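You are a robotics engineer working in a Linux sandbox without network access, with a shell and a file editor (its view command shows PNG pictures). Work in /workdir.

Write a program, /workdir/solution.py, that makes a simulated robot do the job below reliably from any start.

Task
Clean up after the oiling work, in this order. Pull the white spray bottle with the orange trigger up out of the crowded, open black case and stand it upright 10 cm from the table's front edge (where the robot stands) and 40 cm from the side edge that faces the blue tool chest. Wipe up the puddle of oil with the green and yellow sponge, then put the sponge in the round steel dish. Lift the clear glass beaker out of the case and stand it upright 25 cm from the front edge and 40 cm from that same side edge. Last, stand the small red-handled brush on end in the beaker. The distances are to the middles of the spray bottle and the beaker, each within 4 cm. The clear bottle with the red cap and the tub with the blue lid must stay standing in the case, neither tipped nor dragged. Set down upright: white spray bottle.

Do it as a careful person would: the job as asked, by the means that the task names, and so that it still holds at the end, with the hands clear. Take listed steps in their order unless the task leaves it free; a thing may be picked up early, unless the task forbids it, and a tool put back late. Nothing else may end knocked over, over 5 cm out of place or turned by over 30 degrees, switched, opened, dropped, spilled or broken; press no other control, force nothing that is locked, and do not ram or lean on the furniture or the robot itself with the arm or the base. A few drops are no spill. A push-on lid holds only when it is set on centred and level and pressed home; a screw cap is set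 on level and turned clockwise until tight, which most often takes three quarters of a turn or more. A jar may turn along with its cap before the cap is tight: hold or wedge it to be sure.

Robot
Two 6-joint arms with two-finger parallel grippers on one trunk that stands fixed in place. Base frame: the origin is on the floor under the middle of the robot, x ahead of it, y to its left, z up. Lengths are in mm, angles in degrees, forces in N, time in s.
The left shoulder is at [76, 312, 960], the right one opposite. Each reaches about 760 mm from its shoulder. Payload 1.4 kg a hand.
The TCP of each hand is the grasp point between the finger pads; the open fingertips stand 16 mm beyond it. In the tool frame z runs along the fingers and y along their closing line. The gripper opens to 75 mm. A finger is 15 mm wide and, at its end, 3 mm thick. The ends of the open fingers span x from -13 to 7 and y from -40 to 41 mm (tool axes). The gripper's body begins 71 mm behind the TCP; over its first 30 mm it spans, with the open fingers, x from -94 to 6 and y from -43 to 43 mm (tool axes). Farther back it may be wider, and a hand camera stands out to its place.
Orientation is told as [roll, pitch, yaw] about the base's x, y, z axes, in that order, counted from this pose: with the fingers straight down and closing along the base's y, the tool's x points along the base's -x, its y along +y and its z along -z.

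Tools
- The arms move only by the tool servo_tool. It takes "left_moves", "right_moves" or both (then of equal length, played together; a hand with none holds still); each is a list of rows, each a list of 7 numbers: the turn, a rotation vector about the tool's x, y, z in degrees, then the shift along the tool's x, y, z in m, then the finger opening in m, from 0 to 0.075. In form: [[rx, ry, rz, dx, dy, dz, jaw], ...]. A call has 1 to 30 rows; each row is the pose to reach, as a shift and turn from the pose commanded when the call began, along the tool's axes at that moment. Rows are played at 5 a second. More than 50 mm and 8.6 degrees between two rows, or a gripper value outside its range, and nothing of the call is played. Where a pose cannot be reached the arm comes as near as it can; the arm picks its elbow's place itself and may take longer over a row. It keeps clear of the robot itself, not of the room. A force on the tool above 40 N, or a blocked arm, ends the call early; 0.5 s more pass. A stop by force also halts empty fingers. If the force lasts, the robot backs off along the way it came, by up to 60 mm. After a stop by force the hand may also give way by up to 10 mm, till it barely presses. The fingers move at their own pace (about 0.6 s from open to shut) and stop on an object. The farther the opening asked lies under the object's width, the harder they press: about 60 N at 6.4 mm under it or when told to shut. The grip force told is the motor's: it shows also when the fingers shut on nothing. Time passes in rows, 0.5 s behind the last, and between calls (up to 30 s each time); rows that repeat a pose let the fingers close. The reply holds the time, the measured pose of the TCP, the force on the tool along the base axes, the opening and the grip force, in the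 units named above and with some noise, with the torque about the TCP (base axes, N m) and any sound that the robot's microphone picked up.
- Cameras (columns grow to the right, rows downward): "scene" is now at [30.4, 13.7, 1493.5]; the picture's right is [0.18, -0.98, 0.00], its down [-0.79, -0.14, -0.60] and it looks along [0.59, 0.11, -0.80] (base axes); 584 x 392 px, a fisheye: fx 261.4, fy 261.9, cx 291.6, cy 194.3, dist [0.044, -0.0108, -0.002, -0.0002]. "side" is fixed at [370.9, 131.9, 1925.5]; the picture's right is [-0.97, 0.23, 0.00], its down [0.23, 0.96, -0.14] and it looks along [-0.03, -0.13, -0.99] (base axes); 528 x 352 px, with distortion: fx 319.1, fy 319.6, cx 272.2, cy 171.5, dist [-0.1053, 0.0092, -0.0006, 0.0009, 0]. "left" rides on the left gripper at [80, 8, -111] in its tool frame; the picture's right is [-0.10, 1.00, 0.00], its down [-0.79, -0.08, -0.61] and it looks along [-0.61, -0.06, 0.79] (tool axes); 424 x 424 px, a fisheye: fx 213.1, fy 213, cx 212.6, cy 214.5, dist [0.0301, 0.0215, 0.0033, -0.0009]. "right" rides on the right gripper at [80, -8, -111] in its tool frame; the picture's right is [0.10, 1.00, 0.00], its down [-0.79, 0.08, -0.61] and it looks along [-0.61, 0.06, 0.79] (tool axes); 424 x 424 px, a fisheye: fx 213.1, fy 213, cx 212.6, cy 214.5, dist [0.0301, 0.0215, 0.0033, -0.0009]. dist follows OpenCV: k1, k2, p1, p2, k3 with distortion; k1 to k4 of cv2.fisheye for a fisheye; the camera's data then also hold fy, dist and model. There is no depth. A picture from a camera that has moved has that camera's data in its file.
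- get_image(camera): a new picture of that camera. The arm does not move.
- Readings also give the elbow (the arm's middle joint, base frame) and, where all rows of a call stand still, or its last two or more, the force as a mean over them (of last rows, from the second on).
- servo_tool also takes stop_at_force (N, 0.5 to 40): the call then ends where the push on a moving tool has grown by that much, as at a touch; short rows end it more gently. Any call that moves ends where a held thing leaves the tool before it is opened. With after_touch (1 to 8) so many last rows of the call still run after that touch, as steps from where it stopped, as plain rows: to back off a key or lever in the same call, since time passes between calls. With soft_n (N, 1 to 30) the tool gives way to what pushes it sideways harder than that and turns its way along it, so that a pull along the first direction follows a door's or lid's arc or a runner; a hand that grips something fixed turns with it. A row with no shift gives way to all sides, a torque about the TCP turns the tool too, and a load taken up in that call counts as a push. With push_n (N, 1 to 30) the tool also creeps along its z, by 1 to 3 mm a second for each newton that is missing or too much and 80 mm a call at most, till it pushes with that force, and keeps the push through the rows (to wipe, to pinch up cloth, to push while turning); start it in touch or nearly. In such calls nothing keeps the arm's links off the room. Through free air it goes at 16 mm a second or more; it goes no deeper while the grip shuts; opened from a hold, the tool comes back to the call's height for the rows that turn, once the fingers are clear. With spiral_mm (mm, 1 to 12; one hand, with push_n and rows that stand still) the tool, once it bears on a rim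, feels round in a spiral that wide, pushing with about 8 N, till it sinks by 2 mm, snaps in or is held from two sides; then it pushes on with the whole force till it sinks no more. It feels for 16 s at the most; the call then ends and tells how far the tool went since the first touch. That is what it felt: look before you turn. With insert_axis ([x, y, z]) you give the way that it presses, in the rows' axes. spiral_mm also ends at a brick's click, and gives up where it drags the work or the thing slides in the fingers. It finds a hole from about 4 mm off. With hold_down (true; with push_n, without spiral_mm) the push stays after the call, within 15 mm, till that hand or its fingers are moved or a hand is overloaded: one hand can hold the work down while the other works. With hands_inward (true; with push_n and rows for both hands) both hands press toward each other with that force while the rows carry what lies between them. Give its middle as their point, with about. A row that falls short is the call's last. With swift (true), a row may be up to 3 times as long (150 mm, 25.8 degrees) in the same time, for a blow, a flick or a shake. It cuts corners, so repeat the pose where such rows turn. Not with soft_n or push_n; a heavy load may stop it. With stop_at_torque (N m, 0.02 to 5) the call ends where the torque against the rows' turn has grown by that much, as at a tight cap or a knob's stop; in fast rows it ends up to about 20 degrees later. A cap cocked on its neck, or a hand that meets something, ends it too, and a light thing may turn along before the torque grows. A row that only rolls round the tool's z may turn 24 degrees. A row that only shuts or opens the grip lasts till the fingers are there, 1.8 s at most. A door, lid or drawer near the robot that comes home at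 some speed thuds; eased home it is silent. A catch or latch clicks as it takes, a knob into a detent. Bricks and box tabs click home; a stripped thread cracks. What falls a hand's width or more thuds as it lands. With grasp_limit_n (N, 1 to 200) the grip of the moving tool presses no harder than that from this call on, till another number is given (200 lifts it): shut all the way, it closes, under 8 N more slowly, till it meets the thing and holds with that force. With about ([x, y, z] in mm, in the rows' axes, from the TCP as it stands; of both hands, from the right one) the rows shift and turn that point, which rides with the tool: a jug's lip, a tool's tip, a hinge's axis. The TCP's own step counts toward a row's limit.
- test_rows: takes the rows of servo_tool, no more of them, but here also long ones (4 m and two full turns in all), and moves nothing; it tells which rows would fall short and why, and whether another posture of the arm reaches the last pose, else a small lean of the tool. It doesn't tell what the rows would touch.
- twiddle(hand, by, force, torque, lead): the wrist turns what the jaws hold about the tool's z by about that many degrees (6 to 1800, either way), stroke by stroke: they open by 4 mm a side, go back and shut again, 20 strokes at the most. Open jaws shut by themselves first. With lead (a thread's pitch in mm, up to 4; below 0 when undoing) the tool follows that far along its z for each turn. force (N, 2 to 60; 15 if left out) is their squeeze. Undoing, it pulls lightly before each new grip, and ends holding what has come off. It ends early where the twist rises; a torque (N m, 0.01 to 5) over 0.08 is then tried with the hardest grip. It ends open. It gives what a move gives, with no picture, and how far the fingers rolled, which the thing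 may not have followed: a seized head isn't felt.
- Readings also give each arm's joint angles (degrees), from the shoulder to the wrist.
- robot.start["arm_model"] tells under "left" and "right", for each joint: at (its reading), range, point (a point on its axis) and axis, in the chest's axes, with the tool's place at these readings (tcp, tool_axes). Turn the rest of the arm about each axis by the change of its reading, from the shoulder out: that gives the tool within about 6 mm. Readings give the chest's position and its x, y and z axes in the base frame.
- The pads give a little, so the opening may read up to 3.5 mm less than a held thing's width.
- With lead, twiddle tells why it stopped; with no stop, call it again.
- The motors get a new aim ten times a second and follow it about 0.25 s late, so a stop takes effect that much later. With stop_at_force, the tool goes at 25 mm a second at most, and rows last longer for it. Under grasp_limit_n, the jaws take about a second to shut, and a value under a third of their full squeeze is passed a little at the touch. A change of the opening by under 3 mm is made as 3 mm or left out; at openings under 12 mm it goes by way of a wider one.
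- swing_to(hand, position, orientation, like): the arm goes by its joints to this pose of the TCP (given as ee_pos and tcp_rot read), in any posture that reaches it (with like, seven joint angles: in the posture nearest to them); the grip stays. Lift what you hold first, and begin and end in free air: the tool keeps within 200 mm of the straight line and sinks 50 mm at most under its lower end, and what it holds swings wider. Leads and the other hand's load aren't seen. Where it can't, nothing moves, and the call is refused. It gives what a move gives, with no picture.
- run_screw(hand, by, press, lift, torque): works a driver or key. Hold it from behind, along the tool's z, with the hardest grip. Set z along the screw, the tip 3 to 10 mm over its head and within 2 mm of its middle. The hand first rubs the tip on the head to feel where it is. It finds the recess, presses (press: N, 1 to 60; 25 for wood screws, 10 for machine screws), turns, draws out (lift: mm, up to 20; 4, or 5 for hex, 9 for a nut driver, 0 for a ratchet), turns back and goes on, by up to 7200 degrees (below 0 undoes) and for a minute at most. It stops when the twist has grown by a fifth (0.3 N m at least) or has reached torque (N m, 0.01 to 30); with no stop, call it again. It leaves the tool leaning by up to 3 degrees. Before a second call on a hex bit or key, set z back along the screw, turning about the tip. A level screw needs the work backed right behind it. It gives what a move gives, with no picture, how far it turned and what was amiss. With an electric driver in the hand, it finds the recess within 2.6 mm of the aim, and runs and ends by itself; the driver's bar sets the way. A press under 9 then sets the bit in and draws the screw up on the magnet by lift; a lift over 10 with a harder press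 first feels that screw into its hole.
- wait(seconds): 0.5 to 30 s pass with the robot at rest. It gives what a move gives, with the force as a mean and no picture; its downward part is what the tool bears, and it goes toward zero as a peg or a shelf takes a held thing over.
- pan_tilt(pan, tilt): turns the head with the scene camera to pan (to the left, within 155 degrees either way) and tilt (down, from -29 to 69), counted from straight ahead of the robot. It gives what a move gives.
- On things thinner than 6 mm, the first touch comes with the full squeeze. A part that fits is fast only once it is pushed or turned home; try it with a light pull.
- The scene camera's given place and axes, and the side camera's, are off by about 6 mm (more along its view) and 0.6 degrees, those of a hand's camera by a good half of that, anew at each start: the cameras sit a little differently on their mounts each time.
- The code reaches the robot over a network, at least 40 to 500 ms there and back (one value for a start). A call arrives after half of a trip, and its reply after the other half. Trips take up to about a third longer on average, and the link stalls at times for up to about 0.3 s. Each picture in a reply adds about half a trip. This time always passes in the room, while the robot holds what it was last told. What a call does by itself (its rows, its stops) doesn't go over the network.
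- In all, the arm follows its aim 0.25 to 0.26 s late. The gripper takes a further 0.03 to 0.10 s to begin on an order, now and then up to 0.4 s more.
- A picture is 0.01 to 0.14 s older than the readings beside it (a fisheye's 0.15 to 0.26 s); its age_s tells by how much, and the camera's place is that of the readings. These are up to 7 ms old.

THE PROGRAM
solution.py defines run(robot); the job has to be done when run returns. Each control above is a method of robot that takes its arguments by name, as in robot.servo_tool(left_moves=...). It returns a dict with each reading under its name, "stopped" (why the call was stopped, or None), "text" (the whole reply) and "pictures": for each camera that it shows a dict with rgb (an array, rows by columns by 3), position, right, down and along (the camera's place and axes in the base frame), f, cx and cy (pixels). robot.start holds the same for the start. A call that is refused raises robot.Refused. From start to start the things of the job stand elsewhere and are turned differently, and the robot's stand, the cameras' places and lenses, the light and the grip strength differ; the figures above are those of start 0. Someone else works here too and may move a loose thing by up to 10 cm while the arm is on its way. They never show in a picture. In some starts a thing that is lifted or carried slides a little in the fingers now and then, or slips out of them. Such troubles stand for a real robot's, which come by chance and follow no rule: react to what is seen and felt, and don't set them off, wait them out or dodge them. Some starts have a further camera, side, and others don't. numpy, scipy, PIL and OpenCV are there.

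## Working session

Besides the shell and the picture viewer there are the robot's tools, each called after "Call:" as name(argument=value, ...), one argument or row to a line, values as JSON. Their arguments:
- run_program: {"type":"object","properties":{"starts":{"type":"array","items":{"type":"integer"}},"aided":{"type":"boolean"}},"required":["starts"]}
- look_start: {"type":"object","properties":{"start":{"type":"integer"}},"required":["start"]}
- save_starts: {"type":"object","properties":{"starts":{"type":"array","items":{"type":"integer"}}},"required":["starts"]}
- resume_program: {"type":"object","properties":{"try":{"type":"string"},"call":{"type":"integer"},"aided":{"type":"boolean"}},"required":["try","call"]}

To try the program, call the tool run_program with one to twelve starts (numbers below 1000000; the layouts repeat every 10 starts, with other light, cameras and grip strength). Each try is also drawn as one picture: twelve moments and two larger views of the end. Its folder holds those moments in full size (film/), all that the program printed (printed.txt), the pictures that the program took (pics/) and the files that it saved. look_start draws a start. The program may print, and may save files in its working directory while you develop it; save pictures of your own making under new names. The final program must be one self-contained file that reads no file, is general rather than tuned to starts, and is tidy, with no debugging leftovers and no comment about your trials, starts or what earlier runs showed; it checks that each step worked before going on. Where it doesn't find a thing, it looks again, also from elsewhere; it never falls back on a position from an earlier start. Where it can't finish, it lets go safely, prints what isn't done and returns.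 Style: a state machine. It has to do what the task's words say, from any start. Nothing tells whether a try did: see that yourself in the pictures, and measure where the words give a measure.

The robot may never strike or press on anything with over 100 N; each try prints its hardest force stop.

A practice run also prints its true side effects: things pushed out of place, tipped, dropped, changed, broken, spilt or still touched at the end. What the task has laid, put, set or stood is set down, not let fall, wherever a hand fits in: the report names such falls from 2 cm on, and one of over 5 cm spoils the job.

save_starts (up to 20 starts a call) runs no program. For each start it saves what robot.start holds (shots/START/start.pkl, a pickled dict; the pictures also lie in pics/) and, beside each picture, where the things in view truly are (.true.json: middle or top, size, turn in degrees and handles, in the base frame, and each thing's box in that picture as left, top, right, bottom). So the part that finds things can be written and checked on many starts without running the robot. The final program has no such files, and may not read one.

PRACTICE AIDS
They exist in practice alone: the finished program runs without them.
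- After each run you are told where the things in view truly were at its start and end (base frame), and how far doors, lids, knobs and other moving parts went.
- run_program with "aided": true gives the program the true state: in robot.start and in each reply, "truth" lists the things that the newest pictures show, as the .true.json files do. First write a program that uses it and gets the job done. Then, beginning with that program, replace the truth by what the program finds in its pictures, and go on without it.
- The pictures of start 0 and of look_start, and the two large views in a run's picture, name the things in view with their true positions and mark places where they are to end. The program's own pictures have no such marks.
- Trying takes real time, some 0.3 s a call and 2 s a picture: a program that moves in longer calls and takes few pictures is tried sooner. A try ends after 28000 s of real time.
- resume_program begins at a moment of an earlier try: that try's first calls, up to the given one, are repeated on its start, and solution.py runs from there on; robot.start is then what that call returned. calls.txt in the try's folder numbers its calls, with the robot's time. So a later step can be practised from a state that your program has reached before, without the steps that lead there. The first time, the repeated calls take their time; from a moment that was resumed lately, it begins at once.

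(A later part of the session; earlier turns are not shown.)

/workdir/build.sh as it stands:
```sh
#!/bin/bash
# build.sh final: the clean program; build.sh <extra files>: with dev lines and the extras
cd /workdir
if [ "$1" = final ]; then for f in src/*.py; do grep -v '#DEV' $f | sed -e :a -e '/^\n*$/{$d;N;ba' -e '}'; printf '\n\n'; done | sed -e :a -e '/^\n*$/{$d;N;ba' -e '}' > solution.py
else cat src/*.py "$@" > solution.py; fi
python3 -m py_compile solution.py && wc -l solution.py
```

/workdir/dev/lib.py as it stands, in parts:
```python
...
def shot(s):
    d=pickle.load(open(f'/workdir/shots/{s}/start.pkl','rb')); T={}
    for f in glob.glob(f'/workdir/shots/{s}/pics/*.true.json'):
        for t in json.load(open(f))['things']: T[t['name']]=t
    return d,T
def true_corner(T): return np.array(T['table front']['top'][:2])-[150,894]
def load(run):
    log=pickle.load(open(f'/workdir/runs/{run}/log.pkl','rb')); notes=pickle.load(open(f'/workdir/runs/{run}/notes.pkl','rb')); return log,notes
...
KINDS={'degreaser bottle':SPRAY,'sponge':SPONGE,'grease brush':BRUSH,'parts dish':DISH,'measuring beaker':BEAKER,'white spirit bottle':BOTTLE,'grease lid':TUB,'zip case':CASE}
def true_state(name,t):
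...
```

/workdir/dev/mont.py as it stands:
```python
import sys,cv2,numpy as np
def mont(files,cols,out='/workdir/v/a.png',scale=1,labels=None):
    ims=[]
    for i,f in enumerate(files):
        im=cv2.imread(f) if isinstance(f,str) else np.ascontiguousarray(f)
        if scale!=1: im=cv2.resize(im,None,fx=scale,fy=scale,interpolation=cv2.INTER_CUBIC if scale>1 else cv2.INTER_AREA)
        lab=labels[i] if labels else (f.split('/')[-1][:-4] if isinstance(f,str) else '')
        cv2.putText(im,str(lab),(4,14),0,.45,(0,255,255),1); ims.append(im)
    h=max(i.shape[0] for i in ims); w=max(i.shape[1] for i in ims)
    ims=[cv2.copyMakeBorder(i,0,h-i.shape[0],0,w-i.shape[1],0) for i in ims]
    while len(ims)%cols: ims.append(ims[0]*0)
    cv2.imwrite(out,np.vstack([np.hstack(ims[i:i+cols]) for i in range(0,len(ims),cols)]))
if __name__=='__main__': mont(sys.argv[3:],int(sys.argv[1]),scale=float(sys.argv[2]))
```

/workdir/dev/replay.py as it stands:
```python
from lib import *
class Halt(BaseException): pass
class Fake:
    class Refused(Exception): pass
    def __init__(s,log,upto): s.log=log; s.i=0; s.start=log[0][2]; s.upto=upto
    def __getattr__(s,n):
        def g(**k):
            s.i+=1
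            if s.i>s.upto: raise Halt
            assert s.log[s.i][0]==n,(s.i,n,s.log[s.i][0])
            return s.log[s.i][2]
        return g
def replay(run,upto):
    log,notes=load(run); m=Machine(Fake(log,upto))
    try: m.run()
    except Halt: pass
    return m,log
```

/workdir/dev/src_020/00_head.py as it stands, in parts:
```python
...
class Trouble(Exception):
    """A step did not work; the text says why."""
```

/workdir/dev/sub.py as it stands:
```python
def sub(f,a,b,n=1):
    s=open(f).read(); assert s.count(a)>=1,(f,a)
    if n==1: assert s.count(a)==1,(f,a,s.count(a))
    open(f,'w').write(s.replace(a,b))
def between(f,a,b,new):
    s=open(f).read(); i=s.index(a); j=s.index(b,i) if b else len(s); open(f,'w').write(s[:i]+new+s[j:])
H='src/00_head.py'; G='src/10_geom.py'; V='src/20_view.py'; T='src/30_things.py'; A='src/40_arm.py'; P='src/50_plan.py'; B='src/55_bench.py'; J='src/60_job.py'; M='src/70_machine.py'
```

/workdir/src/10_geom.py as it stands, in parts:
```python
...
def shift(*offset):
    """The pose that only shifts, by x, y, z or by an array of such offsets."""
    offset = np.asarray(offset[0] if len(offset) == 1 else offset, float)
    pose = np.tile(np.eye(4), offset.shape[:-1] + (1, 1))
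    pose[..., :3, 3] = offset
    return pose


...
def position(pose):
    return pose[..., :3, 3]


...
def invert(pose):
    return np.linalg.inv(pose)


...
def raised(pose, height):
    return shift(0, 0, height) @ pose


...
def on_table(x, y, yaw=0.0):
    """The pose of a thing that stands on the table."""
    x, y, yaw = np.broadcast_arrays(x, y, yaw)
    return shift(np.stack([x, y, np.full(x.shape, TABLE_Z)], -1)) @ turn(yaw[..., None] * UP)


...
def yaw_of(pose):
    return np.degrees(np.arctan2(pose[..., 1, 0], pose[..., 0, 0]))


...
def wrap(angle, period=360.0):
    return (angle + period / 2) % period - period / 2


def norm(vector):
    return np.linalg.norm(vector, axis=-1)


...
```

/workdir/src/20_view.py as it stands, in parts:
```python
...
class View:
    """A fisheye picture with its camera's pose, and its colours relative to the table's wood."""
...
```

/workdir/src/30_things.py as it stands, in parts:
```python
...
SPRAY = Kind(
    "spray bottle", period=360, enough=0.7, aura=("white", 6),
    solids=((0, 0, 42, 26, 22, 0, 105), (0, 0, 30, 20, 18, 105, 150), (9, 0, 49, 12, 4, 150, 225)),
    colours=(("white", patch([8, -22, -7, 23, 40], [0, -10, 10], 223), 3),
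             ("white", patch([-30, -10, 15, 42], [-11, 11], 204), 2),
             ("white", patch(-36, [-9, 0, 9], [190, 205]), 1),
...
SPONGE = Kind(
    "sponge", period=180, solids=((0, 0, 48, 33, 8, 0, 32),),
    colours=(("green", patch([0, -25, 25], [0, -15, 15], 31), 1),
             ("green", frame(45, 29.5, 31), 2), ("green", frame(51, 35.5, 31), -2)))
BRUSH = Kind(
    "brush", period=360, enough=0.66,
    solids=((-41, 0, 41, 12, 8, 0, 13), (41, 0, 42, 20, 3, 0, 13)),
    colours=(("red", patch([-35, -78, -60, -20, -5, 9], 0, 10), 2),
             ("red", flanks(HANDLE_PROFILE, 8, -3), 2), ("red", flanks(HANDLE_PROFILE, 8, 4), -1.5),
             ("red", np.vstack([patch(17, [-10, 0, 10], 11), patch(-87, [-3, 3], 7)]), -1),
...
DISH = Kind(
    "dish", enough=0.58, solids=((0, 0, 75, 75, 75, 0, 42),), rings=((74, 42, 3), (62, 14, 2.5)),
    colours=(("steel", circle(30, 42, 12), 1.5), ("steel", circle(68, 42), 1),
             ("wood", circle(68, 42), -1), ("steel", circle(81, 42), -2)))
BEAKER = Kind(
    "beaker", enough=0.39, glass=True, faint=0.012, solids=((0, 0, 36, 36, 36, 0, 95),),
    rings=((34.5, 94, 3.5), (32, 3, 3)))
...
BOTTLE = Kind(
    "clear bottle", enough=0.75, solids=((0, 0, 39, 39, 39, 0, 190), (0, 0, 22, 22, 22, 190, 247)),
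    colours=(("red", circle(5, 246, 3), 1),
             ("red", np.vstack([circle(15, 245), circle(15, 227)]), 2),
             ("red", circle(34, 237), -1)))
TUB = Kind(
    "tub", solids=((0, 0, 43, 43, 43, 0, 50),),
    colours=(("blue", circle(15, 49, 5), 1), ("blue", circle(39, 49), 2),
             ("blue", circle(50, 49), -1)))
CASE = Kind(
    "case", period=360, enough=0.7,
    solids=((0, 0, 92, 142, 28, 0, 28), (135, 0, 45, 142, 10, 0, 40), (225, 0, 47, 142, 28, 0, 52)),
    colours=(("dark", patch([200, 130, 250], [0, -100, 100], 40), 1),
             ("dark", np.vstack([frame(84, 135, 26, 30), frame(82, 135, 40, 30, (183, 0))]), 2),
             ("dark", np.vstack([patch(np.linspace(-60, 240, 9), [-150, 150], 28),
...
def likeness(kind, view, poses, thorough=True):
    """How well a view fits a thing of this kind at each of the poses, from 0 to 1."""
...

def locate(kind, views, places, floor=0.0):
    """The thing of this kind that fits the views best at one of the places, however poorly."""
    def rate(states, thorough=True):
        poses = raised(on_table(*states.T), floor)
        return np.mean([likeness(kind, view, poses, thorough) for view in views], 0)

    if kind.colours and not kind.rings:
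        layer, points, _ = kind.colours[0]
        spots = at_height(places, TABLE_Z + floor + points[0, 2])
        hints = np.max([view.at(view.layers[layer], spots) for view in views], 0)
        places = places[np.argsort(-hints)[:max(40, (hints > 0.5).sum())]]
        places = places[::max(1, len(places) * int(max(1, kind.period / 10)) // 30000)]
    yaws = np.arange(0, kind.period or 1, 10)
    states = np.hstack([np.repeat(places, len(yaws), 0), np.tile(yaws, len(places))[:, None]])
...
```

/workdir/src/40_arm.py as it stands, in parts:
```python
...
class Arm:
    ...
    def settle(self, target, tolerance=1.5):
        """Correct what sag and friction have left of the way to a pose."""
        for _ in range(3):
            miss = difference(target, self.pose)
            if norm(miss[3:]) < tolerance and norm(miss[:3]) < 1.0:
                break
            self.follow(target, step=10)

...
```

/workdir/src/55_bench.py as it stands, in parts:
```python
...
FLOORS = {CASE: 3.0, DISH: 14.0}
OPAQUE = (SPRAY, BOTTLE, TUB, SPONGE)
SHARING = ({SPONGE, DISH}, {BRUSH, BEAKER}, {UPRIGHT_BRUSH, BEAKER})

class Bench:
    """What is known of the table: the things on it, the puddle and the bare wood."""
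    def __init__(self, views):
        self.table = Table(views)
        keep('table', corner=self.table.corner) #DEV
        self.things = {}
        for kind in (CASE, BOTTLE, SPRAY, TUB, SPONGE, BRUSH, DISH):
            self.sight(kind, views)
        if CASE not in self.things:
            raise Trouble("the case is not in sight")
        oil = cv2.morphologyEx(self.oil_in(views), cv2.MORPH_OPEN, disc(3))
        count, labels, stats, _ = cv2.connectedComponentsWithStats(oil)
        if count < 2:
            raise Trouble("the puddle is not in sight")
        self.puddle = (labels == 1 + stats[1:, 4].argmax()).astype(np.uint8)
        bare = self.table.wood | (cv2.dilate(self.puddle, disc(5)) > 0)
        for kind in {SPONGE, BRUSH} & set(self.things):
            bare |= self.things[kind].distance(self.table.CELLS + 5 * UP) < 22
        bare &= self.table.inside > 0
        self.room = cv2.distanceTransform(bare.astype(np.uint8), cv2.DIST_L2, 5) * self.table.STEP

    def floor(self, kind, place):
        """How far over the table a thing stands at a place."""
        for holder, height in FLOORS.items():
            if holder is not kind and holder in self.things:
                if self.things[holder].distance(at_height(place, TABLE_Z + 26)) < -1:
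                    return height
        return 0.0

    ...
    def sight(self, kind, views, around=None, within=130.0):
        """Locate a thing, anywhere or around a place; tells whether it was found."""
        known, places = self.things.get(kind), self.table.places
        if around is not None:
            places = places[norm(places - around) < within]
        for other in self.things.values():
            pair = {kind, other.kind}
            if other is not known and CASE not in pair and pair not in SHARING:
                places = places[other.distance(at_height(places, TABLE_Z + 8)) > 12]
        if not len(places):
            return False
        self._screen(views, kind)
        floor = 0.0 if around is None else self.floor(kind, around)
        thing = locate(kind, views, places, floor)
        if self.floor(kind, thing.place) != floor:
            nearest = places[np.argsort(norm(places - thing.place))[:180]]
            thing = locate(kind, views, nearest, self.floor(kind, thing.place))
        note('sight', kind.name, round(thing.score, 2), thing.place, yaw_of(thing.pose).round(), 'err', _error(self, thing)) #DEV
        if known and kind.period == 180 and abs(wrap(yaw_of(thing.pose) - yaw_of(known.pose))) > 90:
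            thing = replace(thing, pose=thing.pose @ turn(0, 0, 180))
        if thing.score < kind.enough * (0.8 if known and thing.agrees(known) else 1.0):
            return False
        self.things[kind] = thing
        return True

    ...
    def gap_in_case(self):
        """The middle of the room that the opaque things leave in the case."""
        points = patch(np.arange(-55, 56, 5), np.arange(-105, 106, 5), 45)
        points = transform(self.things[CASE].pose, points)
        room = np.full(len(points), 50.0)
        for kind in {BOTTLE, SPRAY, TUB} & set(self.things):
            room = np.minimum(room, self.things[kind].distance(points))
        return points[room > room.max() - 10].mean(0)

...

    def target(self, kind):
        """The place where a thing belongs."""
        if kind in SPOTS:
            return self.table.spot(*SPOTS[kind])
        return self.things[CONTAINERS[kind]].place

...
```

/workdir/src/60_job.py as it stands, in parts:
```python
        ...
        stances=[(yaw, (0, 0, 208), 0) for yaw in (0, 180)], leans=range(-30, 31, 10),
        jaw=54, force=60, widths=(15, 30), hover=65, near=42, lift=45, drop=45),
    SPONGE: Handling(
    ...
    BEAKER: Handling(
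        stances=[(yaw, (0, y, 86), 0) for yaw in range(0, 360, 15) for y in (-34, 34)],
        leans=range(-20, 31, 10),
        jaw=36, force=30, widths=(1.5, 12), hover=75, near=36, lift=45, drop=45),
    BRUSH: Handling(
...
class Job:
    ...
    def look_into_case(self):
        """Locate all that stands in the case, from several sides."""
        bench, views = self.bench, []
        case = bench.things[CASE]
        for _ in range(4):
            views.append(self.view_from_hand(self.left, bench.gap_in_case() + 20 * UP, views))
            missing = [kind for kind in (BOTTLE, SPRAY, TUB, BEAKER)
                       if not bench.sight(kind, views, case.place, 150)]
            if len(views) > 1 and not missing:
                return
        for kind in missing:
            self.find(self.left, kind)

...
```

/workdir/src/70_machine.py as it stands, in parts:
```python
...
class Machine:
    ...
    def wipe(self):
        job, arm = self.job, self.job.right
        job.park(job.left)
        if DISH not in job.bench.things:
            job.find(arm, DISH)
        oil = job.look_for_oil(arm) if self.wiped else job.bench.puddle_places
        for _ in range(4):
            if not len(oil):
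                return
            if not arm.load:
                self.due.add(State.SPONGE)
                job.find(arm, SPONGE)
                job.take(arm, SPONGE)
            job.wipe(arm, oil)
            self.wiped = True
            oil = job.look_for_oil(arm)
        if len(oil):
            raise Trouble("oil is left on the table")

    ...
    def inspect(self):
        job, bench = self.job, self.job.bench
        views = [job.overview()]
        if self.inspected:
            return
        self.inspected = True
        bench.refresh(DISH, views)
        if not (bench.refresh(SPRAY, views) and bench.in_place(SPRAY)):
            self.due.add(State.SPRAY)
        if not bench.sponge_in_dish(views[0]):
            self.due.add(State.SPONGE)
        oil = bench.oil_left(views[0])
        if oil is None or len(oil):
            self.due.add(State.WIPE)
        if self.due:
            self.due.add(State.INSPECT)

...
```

```bash
cd /workdir; cat dev/t_find.py; echo ------; cat dev/t_same.py; echo -----; grep -v -E ' way | look |   at' runs/021_start129/debug.txt | head -30; ls runs | wc -l
```

```text
from lib import *
runs=sys.argv[2:]; only=sys.argv[1].split(',')
for run in runs:
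    V=views_of(run); tb=Table(V[:2]); T=shot(int(run.split('start')[1])%10)[1]; off=position(tb.corner)[:2]-true_corner(T)
    allp=transform(tb.corner,at_height(grid(np.arange(0,560,4),np.arange(0,900,4)).reshape(-1,2),0))[:,:2]
    for name,kind in KINDS.items():
        if only!=['all'] and kind.name.split()[0] not in only: continue
        ts=true_state(name,T[name]); ts[:2]+=off; out=[]; t0=time.time()
        for v in V[1:]:
            th=locate(kind,[v],allp[norm(allp-ts[:2])<(130 if v.name!='scene' else 2000)],3 if kind in (SPRAY,BEAKER,BOTTLE,TUB) else 0)
            e=np.r_[th.place-ts[:2],wrap(yaw_of(th.pose)-ts[2],kind.period) if kind.period else 0]
            if th.score>.15 and (norm(e[:2])<20 or th.score>kind.enough-.1): out.append('%s%d %.2f(%.0f,%.0f%s)'%(v.name[0],v.index,th.score,e[0],e[1],',%.0f'%e[2] if kind.period else ''))
        print(run[-7:],kind.name,'%.1fs'%((time.time()-t0)/len(V)),*out)
------
from replay import *
import glob
def go(d,run):
    ns={}
    exec(compile(''.join(open(f).read() for f in sorted(glob.glob(f'/workdir/{d}/*.py'))),'sol','exec'),ns)
    notes=[]
    ns.update(note=lambda *a:notes.append(str(a)),keep=lambda *a,**k:None,_error=lambda *a:None)
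    log,_=load(run); calls=[]
    class F(Fake):
        def __getattr__(s,n):
            g=Fake.__getattr__(s,n)
            def h(**k): calls.append((n,k)); return g(**k)
            return h
    m=ns['Machine'](F(log,len(log)))
    try: m.run()
    except (Halt,AssertionError) as e: print('halt',e)
    return calls,notes
for run in sys.argv[2:]:
    a,na=go(sys.argv[1],run); b,nb=go('src',run)
    d=[abs(np.array(list(x[1].values())[0])-np.array(list(y[1].values())[0])).max() for x,y in zip(a,b) if x[0]=='servo_tool']
    print(run,len(a),len(b),max(d),na==nb)
-----
0 STATE SURVEY 0
7 sight case 0.78 [566.  458.1] -90.0 err [163.8 143.3 -90.5]
7 sight clear bottle 0.87 [438.8 372.6] 0.0 err [ 1.1 12.5  0. ]
7 sight spray bottle 0.82 [367.5 301.4] 86.0 err [ 5.2 10.4 -4.6]
7 sight tub 0.86 [365. 409.] 0.0 err [ 0.5 16.5  0. ]
7 sight sponge 0.88 [ 432.6 -266.5] 59.0 err [ 2.5 -2.5  0. ]
7 sight brush 0.86 [517.4 -25.5] 161.0 err [8.3 3.8 0.3]
7 sight dish 0.74 [ 577.9 -167.7] 0.0 err [ 8.6  1.1 -0. ]
7 STATE SCAN_CASE 13
11 sight clear bottle 0.55 [434.3 474.2] 0.0 err [ -3.5 114.1   0. ]
11 sight spray bottle 0.76 [677.  440.1] 67.0 err [314.6 149.1 -23.5]
11 sight tub 0.54 [573.2 563.1] 0.0 err [208.7 170.6   0. ]
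11 sight beaker 0.28 [709.3 417.4] 0.0 err [270.6 168.3  -0. ]
14 sight clear bottle 0.59 [425.7 382.4] 0.0 err [-12.1  22.3   0. ]
14 sight spray bottle 0.65 [700.1 401.4] 162.0 err [337.7 110.5  71. ]
14 sight tub 0.51 [533.3 309.8] 0.0 err [168.8 -82.7   0. ]
14 sight beaker 0.28 [487.5 361. ] 0.0 err [ 48.8 111.9  -0. ]
18 sight clear bottle 0.68 [444.5 375.5] 0.0 err [ 6.7 15.4  0. ]
18 sight spray bottle 0.6 [644.1 419.4] 173.0 err [281.8 128.4  82.5]
18 sight tub 0.47 [597.5 312.8] 0.0 err [233.  -79.7   0. ]
18 sight beaker 0.28 [469.6 331.3] 0.0 err [30.9 82.2 -0. ]
21 sight clear bottle 0.65 [444.  375.4] 0.0 err [ 6.2 15.3  0. ]
21 sight spray bottle 0.6 [642.5 419.4] 172.0 err [280.1 128.5  81. ]
21 sight tub 0.47 [537.7 311.6] 0.0 err [173.2 -80.9   0. ]
21 sight beaker 0.28 [470.  332.5] 0.0 err [31.3 83.4 -0. ]
24 sight spray bottle 0.49 [826.7 438.3] 165.0 err [464.4 147.3  74.9]
28 sight spray bottle 0.51 [825.  433.3] -142.0 err [462.6 142.4 127.8]
30 sight spray bottle 0.82 [367.5 301.6] 86.0 err [ 5.1 10.7 -4.5]
33 sight spray bottle 0.96 [371.2 305.5] 97.0 err [ 8.8 14.5  7. ]
35 sight tub 0.97 [376.3 409.8] 0.0 err [11.8 17.3  0. ]
93
```

```bash
cd /workdir; cat > dev/t_case.py <<'EOF'
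from lib import *
# case sighting on all saved shots and the survey pictures of all runs
import re
items=[]
for s in sorted(map(int,os.listdir('/workdir/shots'))):
    d,T=shot(s); items.append((f'shot{s}',lambda d=d:[View(d['pictures']['scene'])],T))
for run in sorted(os.listdir('/workdir/runs')):
    if os.path.exists(f'/workdir/runs/{run}/log.pkl') and int(run[:3])>=15 and int(run[:3])<=21 or int(run[:3])>24 and os.path.exists(f'/workdir/runs/{run}/log.pkl'):
        items.append((run,run,None))
def get(item):
    name,f,T=item
    if callable(f): return f(),T
    log,_=load(f); vs=[View(r['pictures']['scene']) for n,k,r in log if n=='get_image' and k['camera']=='scene'][:2]
    T={}
    for n,k,r in log[:10]:
        for t in r.get('truth') or []: T[t['name']]=t
    return vs,T
if __name__=='__main__':
    cache=[]
    for it in items:
        if callable(it[1]): continue
        name,f,_=it
        log,_=load(f); pics=[r['pictures']['scene'] for n,k,r in log if n=='get_image' and k['camera']=='scene'][:2]
        T={}
        for n,k,r in log[:10]:
            for t in r.get('truth') or []: T[t['name']]=t
        if len(pics)==2 and 'table front' in T and 'zip case' in T: cache.append((name,pics,T))
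    pickle.dump(cache,open('/workdir/dev/surveys.pkl','wb')); print(len(cache),[c[0] for c in cache])
EOF
export OMP_NUM_THREADS=1 OPENBLAS_NUM_THREADS=1; time python3 dev/t_case.py; df -h /workdir | tail -1
```

```text
52 ['017_start102', '017_start106', '017_start46', '017_start48', '017_start49', '017_start57', '017_start72', '017_start81', '017_start89', '017_start95', '018_start60', '018_start61', '018_start62', '018_start63', '018_start64', '018_start65', '018_start66', '018_start67', '018_start68', '018_start69', '019_start51', '019_start53', '019_start54', '019_start55', '019_start58', '019_start59', '019_start70', '019_start72', '019_start75', '019_start77', '020_start110', '020_start111', '020_start112', '020_start113', '020_start114', '020_start115', '020_start116', '020_start117', '020_start118', '020_start119', '021_start120', '021_start121', '021_start122', '021_start123', '021_start124', '021_start125', '021_start126', '021_start127', '021_start128', '021_start129', '021_start136', '021_start146']
/dev/vda        252G  6.1G   76G   8% /
real	0m3.937s
user	0m2.203s
sys	0m1.549s
```

```bash
cd /workdir; ls runs/021_start129/pics | head -5; ls runs/021_start129
```

```text
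000_left.json
000_left.png
000_right.json
000_right.png
000_scene.json
calls.txt
debug.txt
film
film.png
log.pkl
notes.pkl
pics
printed.txt
solution.py
```

```bash
cd /workdir; cat > dev/t_surv.py <<'EOF'
from lib import *
cache=pickle.load(open('/workdir/dev/surveys.pkl','rb'))
if 'shots' in sys.argv:
    cache=[]
    for s in sorted(map(int,os.listdir('/workdir/shots'))):
        d,T=shot(s); cache.append((f'shot{s}',[d['pictures']['scene']],T))
part=int(sys.argv[1])
for name,pics,T in cache[part::2]:
    vs=[View(p) for p in pics]; t0=time.time()
    try: b=Bench(vs)
    except Trouble as e: print(name,e); continue
    c=true_corner(T); out=[]
    for tn,kind in KINDS.items():
        if kind is BEAKER or tn not in T: continue
        if kind not in b.things: out.append(f'{kind.name} MISSING'); continue
        ts=true_state(tn,T[tn]); p=b.table.corner@shift(*(ts[:2]-c),0); th=b.things[kind]
        e=norm(th.place-position(p)[:2]); a=wrap(yaw_of(th.pose)-ts[2],kind.period) if kind.period else 0
        if kind is CASE or e>25 or abs(a)>15: out.append('%s %.2f e%.0f a%.0f%s'%(kind.name,th.score,e,a,' BAD' if e>25 or abs(a)>15 else ''))
    print(name,'%.1fs'%(time.time()-t0),'; '.join(out),flush=True)
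EOF
export OMP_NUM_THREADS=1 OPENBLAS_NUM_THREADS=1; (python3 dev/t_surv.py 0 > v/s0.txt & python3 dev/t_surv.py 1 > v/s1.txt; wait); sort v/s0.txt v/s1.txt | awk '{printf "%s | ", $0} NR%2==0{print ""}'
python3 - <<'EOF'
import pickle,cv2,numpy as np
c=[x for x in pickle.load(open('/workdir/dev/surveys.pkl','rb')) if x[0]=='021_start129'][0]
cv2.imwrite('/workdir/v/a.png',cv2.resize(c[1][0]['rgb'][...,::-1],None,fx=2,fy=2,interpolation=cv2.INTER_CUBIC))
EOF
```

```text
017_start102 4.2s case 0.79 e9 a2 | 017_start106 4.1s case 0.83 e8 a0 | 
017_start46 3.9s case 0.82 e18 a1 | 017_start48 4.1s spray bottle 0.76 e7 a128 BAD; tub MISSING; case 0.81 e9 a-0 | 
017_start49 4.4s case 0.82 e8 a2 | 017_start57 4.3s case 0.78 e20 a1 | 
017_start72 4.4s case 0.81 e10 a2 | 017_start81 4.4s case 0.83 e6 a1 | 
017_start89 4.4s case 0.84 e10 a1 | 017_start95 4.3s case 0.80 e18 a2 | 
018_start60 4.6s case 0.82 e8 a-0 | 018_start61 4.7s case 0.86 e7 a2 | 
018_start62 4.5s case 0.88 e6 a2 | 018_start63 4.6s case 0.84 e9 a1 | 
018_start64 4.5s case 0.86 e11 a1 | 018_start65 4.4s case 0.81 e19 a2 | 
018_start66 5.5s case 0.82 e18 a0 | 018_start67 5.4s case 0.79 e19 a1 | 
018_start68 5.5s case 0.83 e7 a0 | 018_start69 5.5s case 0.80 e2 a3 | 
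019_start51 5.7s case 0.89 e7 a0 | 019_start53 5.5s case 0.80 e24 a2 | 
019_start54 5.8s case 0.83 e18 a2 | 019_start55 5.4s case 0.83 e22 a2 | 
019_start58 5.6s case 0.81 e18 a2 | 019_start59 5.9s case 0.84 e8 a1 | 
019_start70 5.6s case 0.82 e21 a2 | 019_start72 5.4s case 0.81 e10 a2 | 
019_start75 5.1s case 0.83 e20 a2 | 019_start77 5.4s case 0.80 e19 a2 | 
020_start110 4.9s case 0.78 e11 a1 | 020_start111 5.7s case 0.79 e20 a1 | 
020_start112 5.6s case 0.81 e24 a1 | 020_start113 5.6s case 0.80 e12 a1 | 
020_start114 5.4s case 0.82 e22 a2 | 020_start115 5.4s case 0.82 e18 a1 | 
020_start116 5.1s case 0.82 e9 a0 | 020_start117 5.5s case 0.78 e24 a1 | 
020_start118 5.4s case 0.83 e21 a1 | 020_start119 5.5s case 0.81 e23 a2 | 
021_start120 5.4s case 0.83 e8 a0 | 021_start121 5.1s case 0.81 e22 a0 | 
021_start122 5.2s case 0.86 e7 a0 | 021_start123 5.3s case 0.78 e23 a1 | 
021_start124 5.4s case 0.80 e9 a0 | 021_start125 5.4s case 0.84 e7 a0 | 
021_start126 5.3s case 0.82 e7 a0 | 021_start127 5.4s case 0.82 e20 a1 | 
021_start128 5.5s case 0.82 e20 a1 | 021_start129 4.6s case 0.78 e218 a-90 BAD | 
021_start136 5.6s case 0.81 e16 a1 | 021_start146 5.9s case 0.82 e9 a0 | 
```

View /workdir/v/a.png

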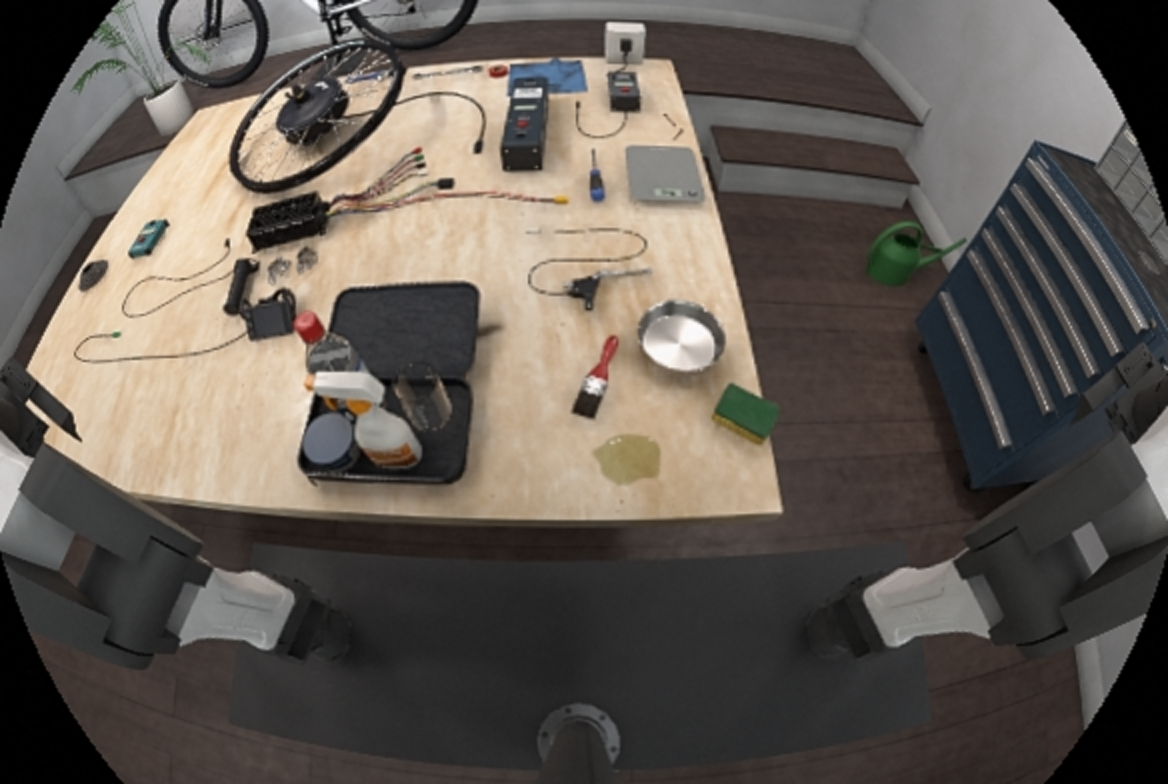

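```bash
cd /workdir; cp -r src dev/src_021; cat > dev/edit1.py <<'EOF'
from sub import *
sub(T,'''def locate(kind, views, places, floor=0.0):
    """The thing of this kind that fits the views best at one of the places, however poorly."""
    def rate(states, thorough=True):
        poses = raised(on_table(*states.T), floor)
        return np.mean([likeness(kind, view, poses, thorough) for view in views], 0)
''','''def locate(kind, views, places, floor, contents):
    """The thing of this kind that fits the views best at one of the places, however poorly.

    contents: things that are expected to stand in its first solid.
    """
    def rate(states, thorough=True):
        poses = raised(on_table(*states.T), floor)
        fits = np.mean([likeness(kind, view, poses, thorough) for view in views], 0)
        for thing in contents:
            offsets = position(invert(poses) @ thing.pose)[:, :2]
            fits += 0.04 * (abs(offsets) + 15 < kind.solids[0][2:4]).all(1)
        return fits
''')
sub(B,"for kind in (CASE, BOTTLE, SPRAY, TUB, SPONGE, BRUSH, DISH):","for kind in (BOTTLE, SPRAY, TUB, CASE, SPONGE, BRUSH, DISH):")
sub(B,'''        thing = locate(kind, views, places, floor)
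''','''        contents = [self.things[held] for held in PACKED if kind is CASE and held in self.things]
        thing = locate(kind, views, places, floor, contents)
''')
sub(B,"thing = locate(kind, views, nearest, self.floor(kind, thing.place))","thing = locate(kind, views, nearest, self.floor(kind, thing.place), contents)")
sub(B,"OPAQUE = (SPRAY, BOTTLE, TUB, SPONGE)\n","PACKED = (BOTTLE, SPRAY, TUB)\nOPAQUE = (*PACKED, SPONGE)\n")
sub(B,"for kind in (BOTTLE, SPRAY, TUB, CASE, SPONGE, BRUSH, DISH):","for kind in (*PACKED, CASE, SPONGE, BRUSH, DISH):")
sub(B,"for kind in {BOTTLE, SPRAY, TUB} & set(self.things):","for kind in set(PACKED) & set(self.things):")
sub(J,'''            missing = [kind for kind in (BOTTLE, SPRAY, TUB, BEAKER)
''','''            missing = [kind for kind in (*PACKED, BEAKER)
''')
sub(B,'''    def target(self, kind):''','''    def is_puddle(self, places):
        """Whether oily places are more than a few drops or marks in the wood account for."""
        return len(places) > 0.1 * self.puddle.sum()

    def target(self, kind):''')
sub(M,'''        for _ in range(4):
            if not len(oil):''','''        for _ in range(3):
            if not len(oil):''')
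sub(M,'''        if len(oil):
            raise Trouble("oil is left on the table")''','''        if job.bench.is_puddle(oil):
            raise Trouble("oil is left on the table")''')
sub(M,"if oil is None or len(oil):","if oil is not None and bench.is_puddle(oil):")
sub(J,"jaw=54, force=60, widths=(15, 30)","jaw=54, force=60, widths=(15, 36)")
sub(J,"(yaw, (0, y, 86), 0)","(yaw, (0, y, 78), 0)")
sub(J,"jaw=36, force=30, widths=(1.5, 12), hover=75, near=36,","jaw=36, force=60, widths=(1.5, 12), hover=83, near=44,")
EOF
python3 dev/edit1.py; export OMP_NUM_THREADS=1 OPENBLAS_NUM_THREADS=1; (python3 dev/t_surv.py 0 > v/s0.txt & python3 dev/t_surv.py 1 > v/s1.txt; wait); sort v/s0.txt v/s1.txt | cut -c10- | awk '{printf "%s | ", $0} NR%3==0{print ""}'; cat dev/x.py
```

```text
102 5.0s case 0.92 e5 a0 | 106 4.8s case 0.95 e7 a0 | 46 4.9s case 0.93 e11 a1 | 
48 4.7s spray bottle 0.76 e8 a128 BAD; tub MISSING; case 0.89 e9 a-1 | 49 5.3s case 0.94 e8 a2 | 57 4.7s case 0.91 e13 a2 | 
72 5.0s case 0.92 e12 a2 | 81 4.7s case 0.96 e6 a0 | 89 4.8s case 0.97 e8 a1 | 
95 4.7s case 0.92 e10 a2 | 60 4.9s case 0.94 e8 a-1 | 61 4.8s case 0.98 e7 a2 | 
62 4.9s case 0.98 e7 a2 | 63 4.8s case 0.96 e11 a0 | 64 5.3s case 0.97 e10 a0 | 
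65 4.8s case 0.92 e7 a2 | 66 5.4s case 0.93 e11 a1 | 67 5.7s case 0.90 e19 a3 | 
68 5.4s case 0.96 e7 a1 | 69 5.6s case 0.92 e3 a3 | 51 5.3s case 1.00 e7 a1 | 
53 5.3s case 0.93 e22 a2 | 54 4.8s case 0.93 e19 a0 | 55 4.3s case 0.93 e21 a0 | 
58 5.9s case 0.93 e5 a0 | 59 5.4s case 0.96 e9 a1 | 70 5.9s case 0.94 e21 a2 | 
72 5.9s case 0.92 e1 a0 | 75 5.6s case 0.93 e20 a1 | 77 5.4s case 0.92 e19 a2 | 
110 5.7s case 0.91 e10 a2 | 111 5.5s case 0.92 e10 a0 | 112 6.0s case 0.93 e21 a2 | 
113 6.1s case 0.93 e10 a0 | 114 6.3s case 0.92 e23 a2 | 115 6.1s case 0.93 e6 a-0 | 
116 6.1s case 0.95 e8 a1 | 117 6.4s case 0.91 e9 a1 | 118 5.9s case 0.93 e21 a0 | 
119 6.2s case 0.92 e7 a3 | 120 5.8s case 0.96 e7 a0 | 121 6.0s case 0.93 e9 a1 | 
122 5.7s case 0.99 e6 a0 | 123 5.5s case 0.91 e24 a2 | 124 5.5s case 0.92 e9 a0 | 
125 5.4s case 0.95 e7 a0 | 126 6.0s case 0.93 e4 a1 | 127 5.6s case 0.92 e20 a1 | 
128 5.9s case 0.92 e8 a2 | 129 6.4s case 0.91 e11 a3 | 136 6.0s case 0.92 e11 a1 | 
146 7.2s case 0.93 e8 a0 | _RUN,_UPTO='021_start127',187
def _switch():
    pass
HANDLING[BEAKER]=replace(HANDLING[BEAKER],force=200)
Machine.brush=_halt
Machine.recover=_halt
```

```bash
cd /workdir; ./build.sh dev/wrap.py; cat dev/t_bk.py
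```

```text
2030 solution.py
from lib import *
for run in sorted(sum((glob.glob('/workdir/runs/'+a) for a in sys.argv[1:]),[])):
    run=run.split('/')[-1]
    L=[l.split() for l in open(f'/workdir/runs/{run}/debug.txt')]
    log,_=load(run); state=None; out=''
    for l in L:
        if len(l)<2: continue
        if l[1]=='STATE': state=l[2]
        if l[1]=='shut' and state=='SPRAY': out+='spray %s '%l[-2]
        if l[1]=='shut' and state=='BEAKER':
            i=int(l[0]); j=[int(m[0]) for m in L if len(m)>1 and m[1] in('down','TROUBLE') and int(m[0])>i][0]
            def rel(k):
                r=log[k][2]; t=[t for t in r.get('truth',[]) if t['name']=='measuring beaker']
                return '%3.0f/%.1f/%d'%(t[0]['centre'][2]+47-r['left_ee_pos'][2],r['left_finger_gap'],t[0]['tilt']) if t and 'left_ee_pos' in r else '?'
            out+='| lean %3.0f F %2.0f '%(log[i][2]['left_tcp_rot'][1],log[i][2]['left_finger_force'])+' '.join(rel(k) for k in (i-1,i,i+1,i+3,i+4) if k<=j)+' .. '+rel(max(j-6,i))
    print(run[:3],run[9:].rjust(3),out)
```

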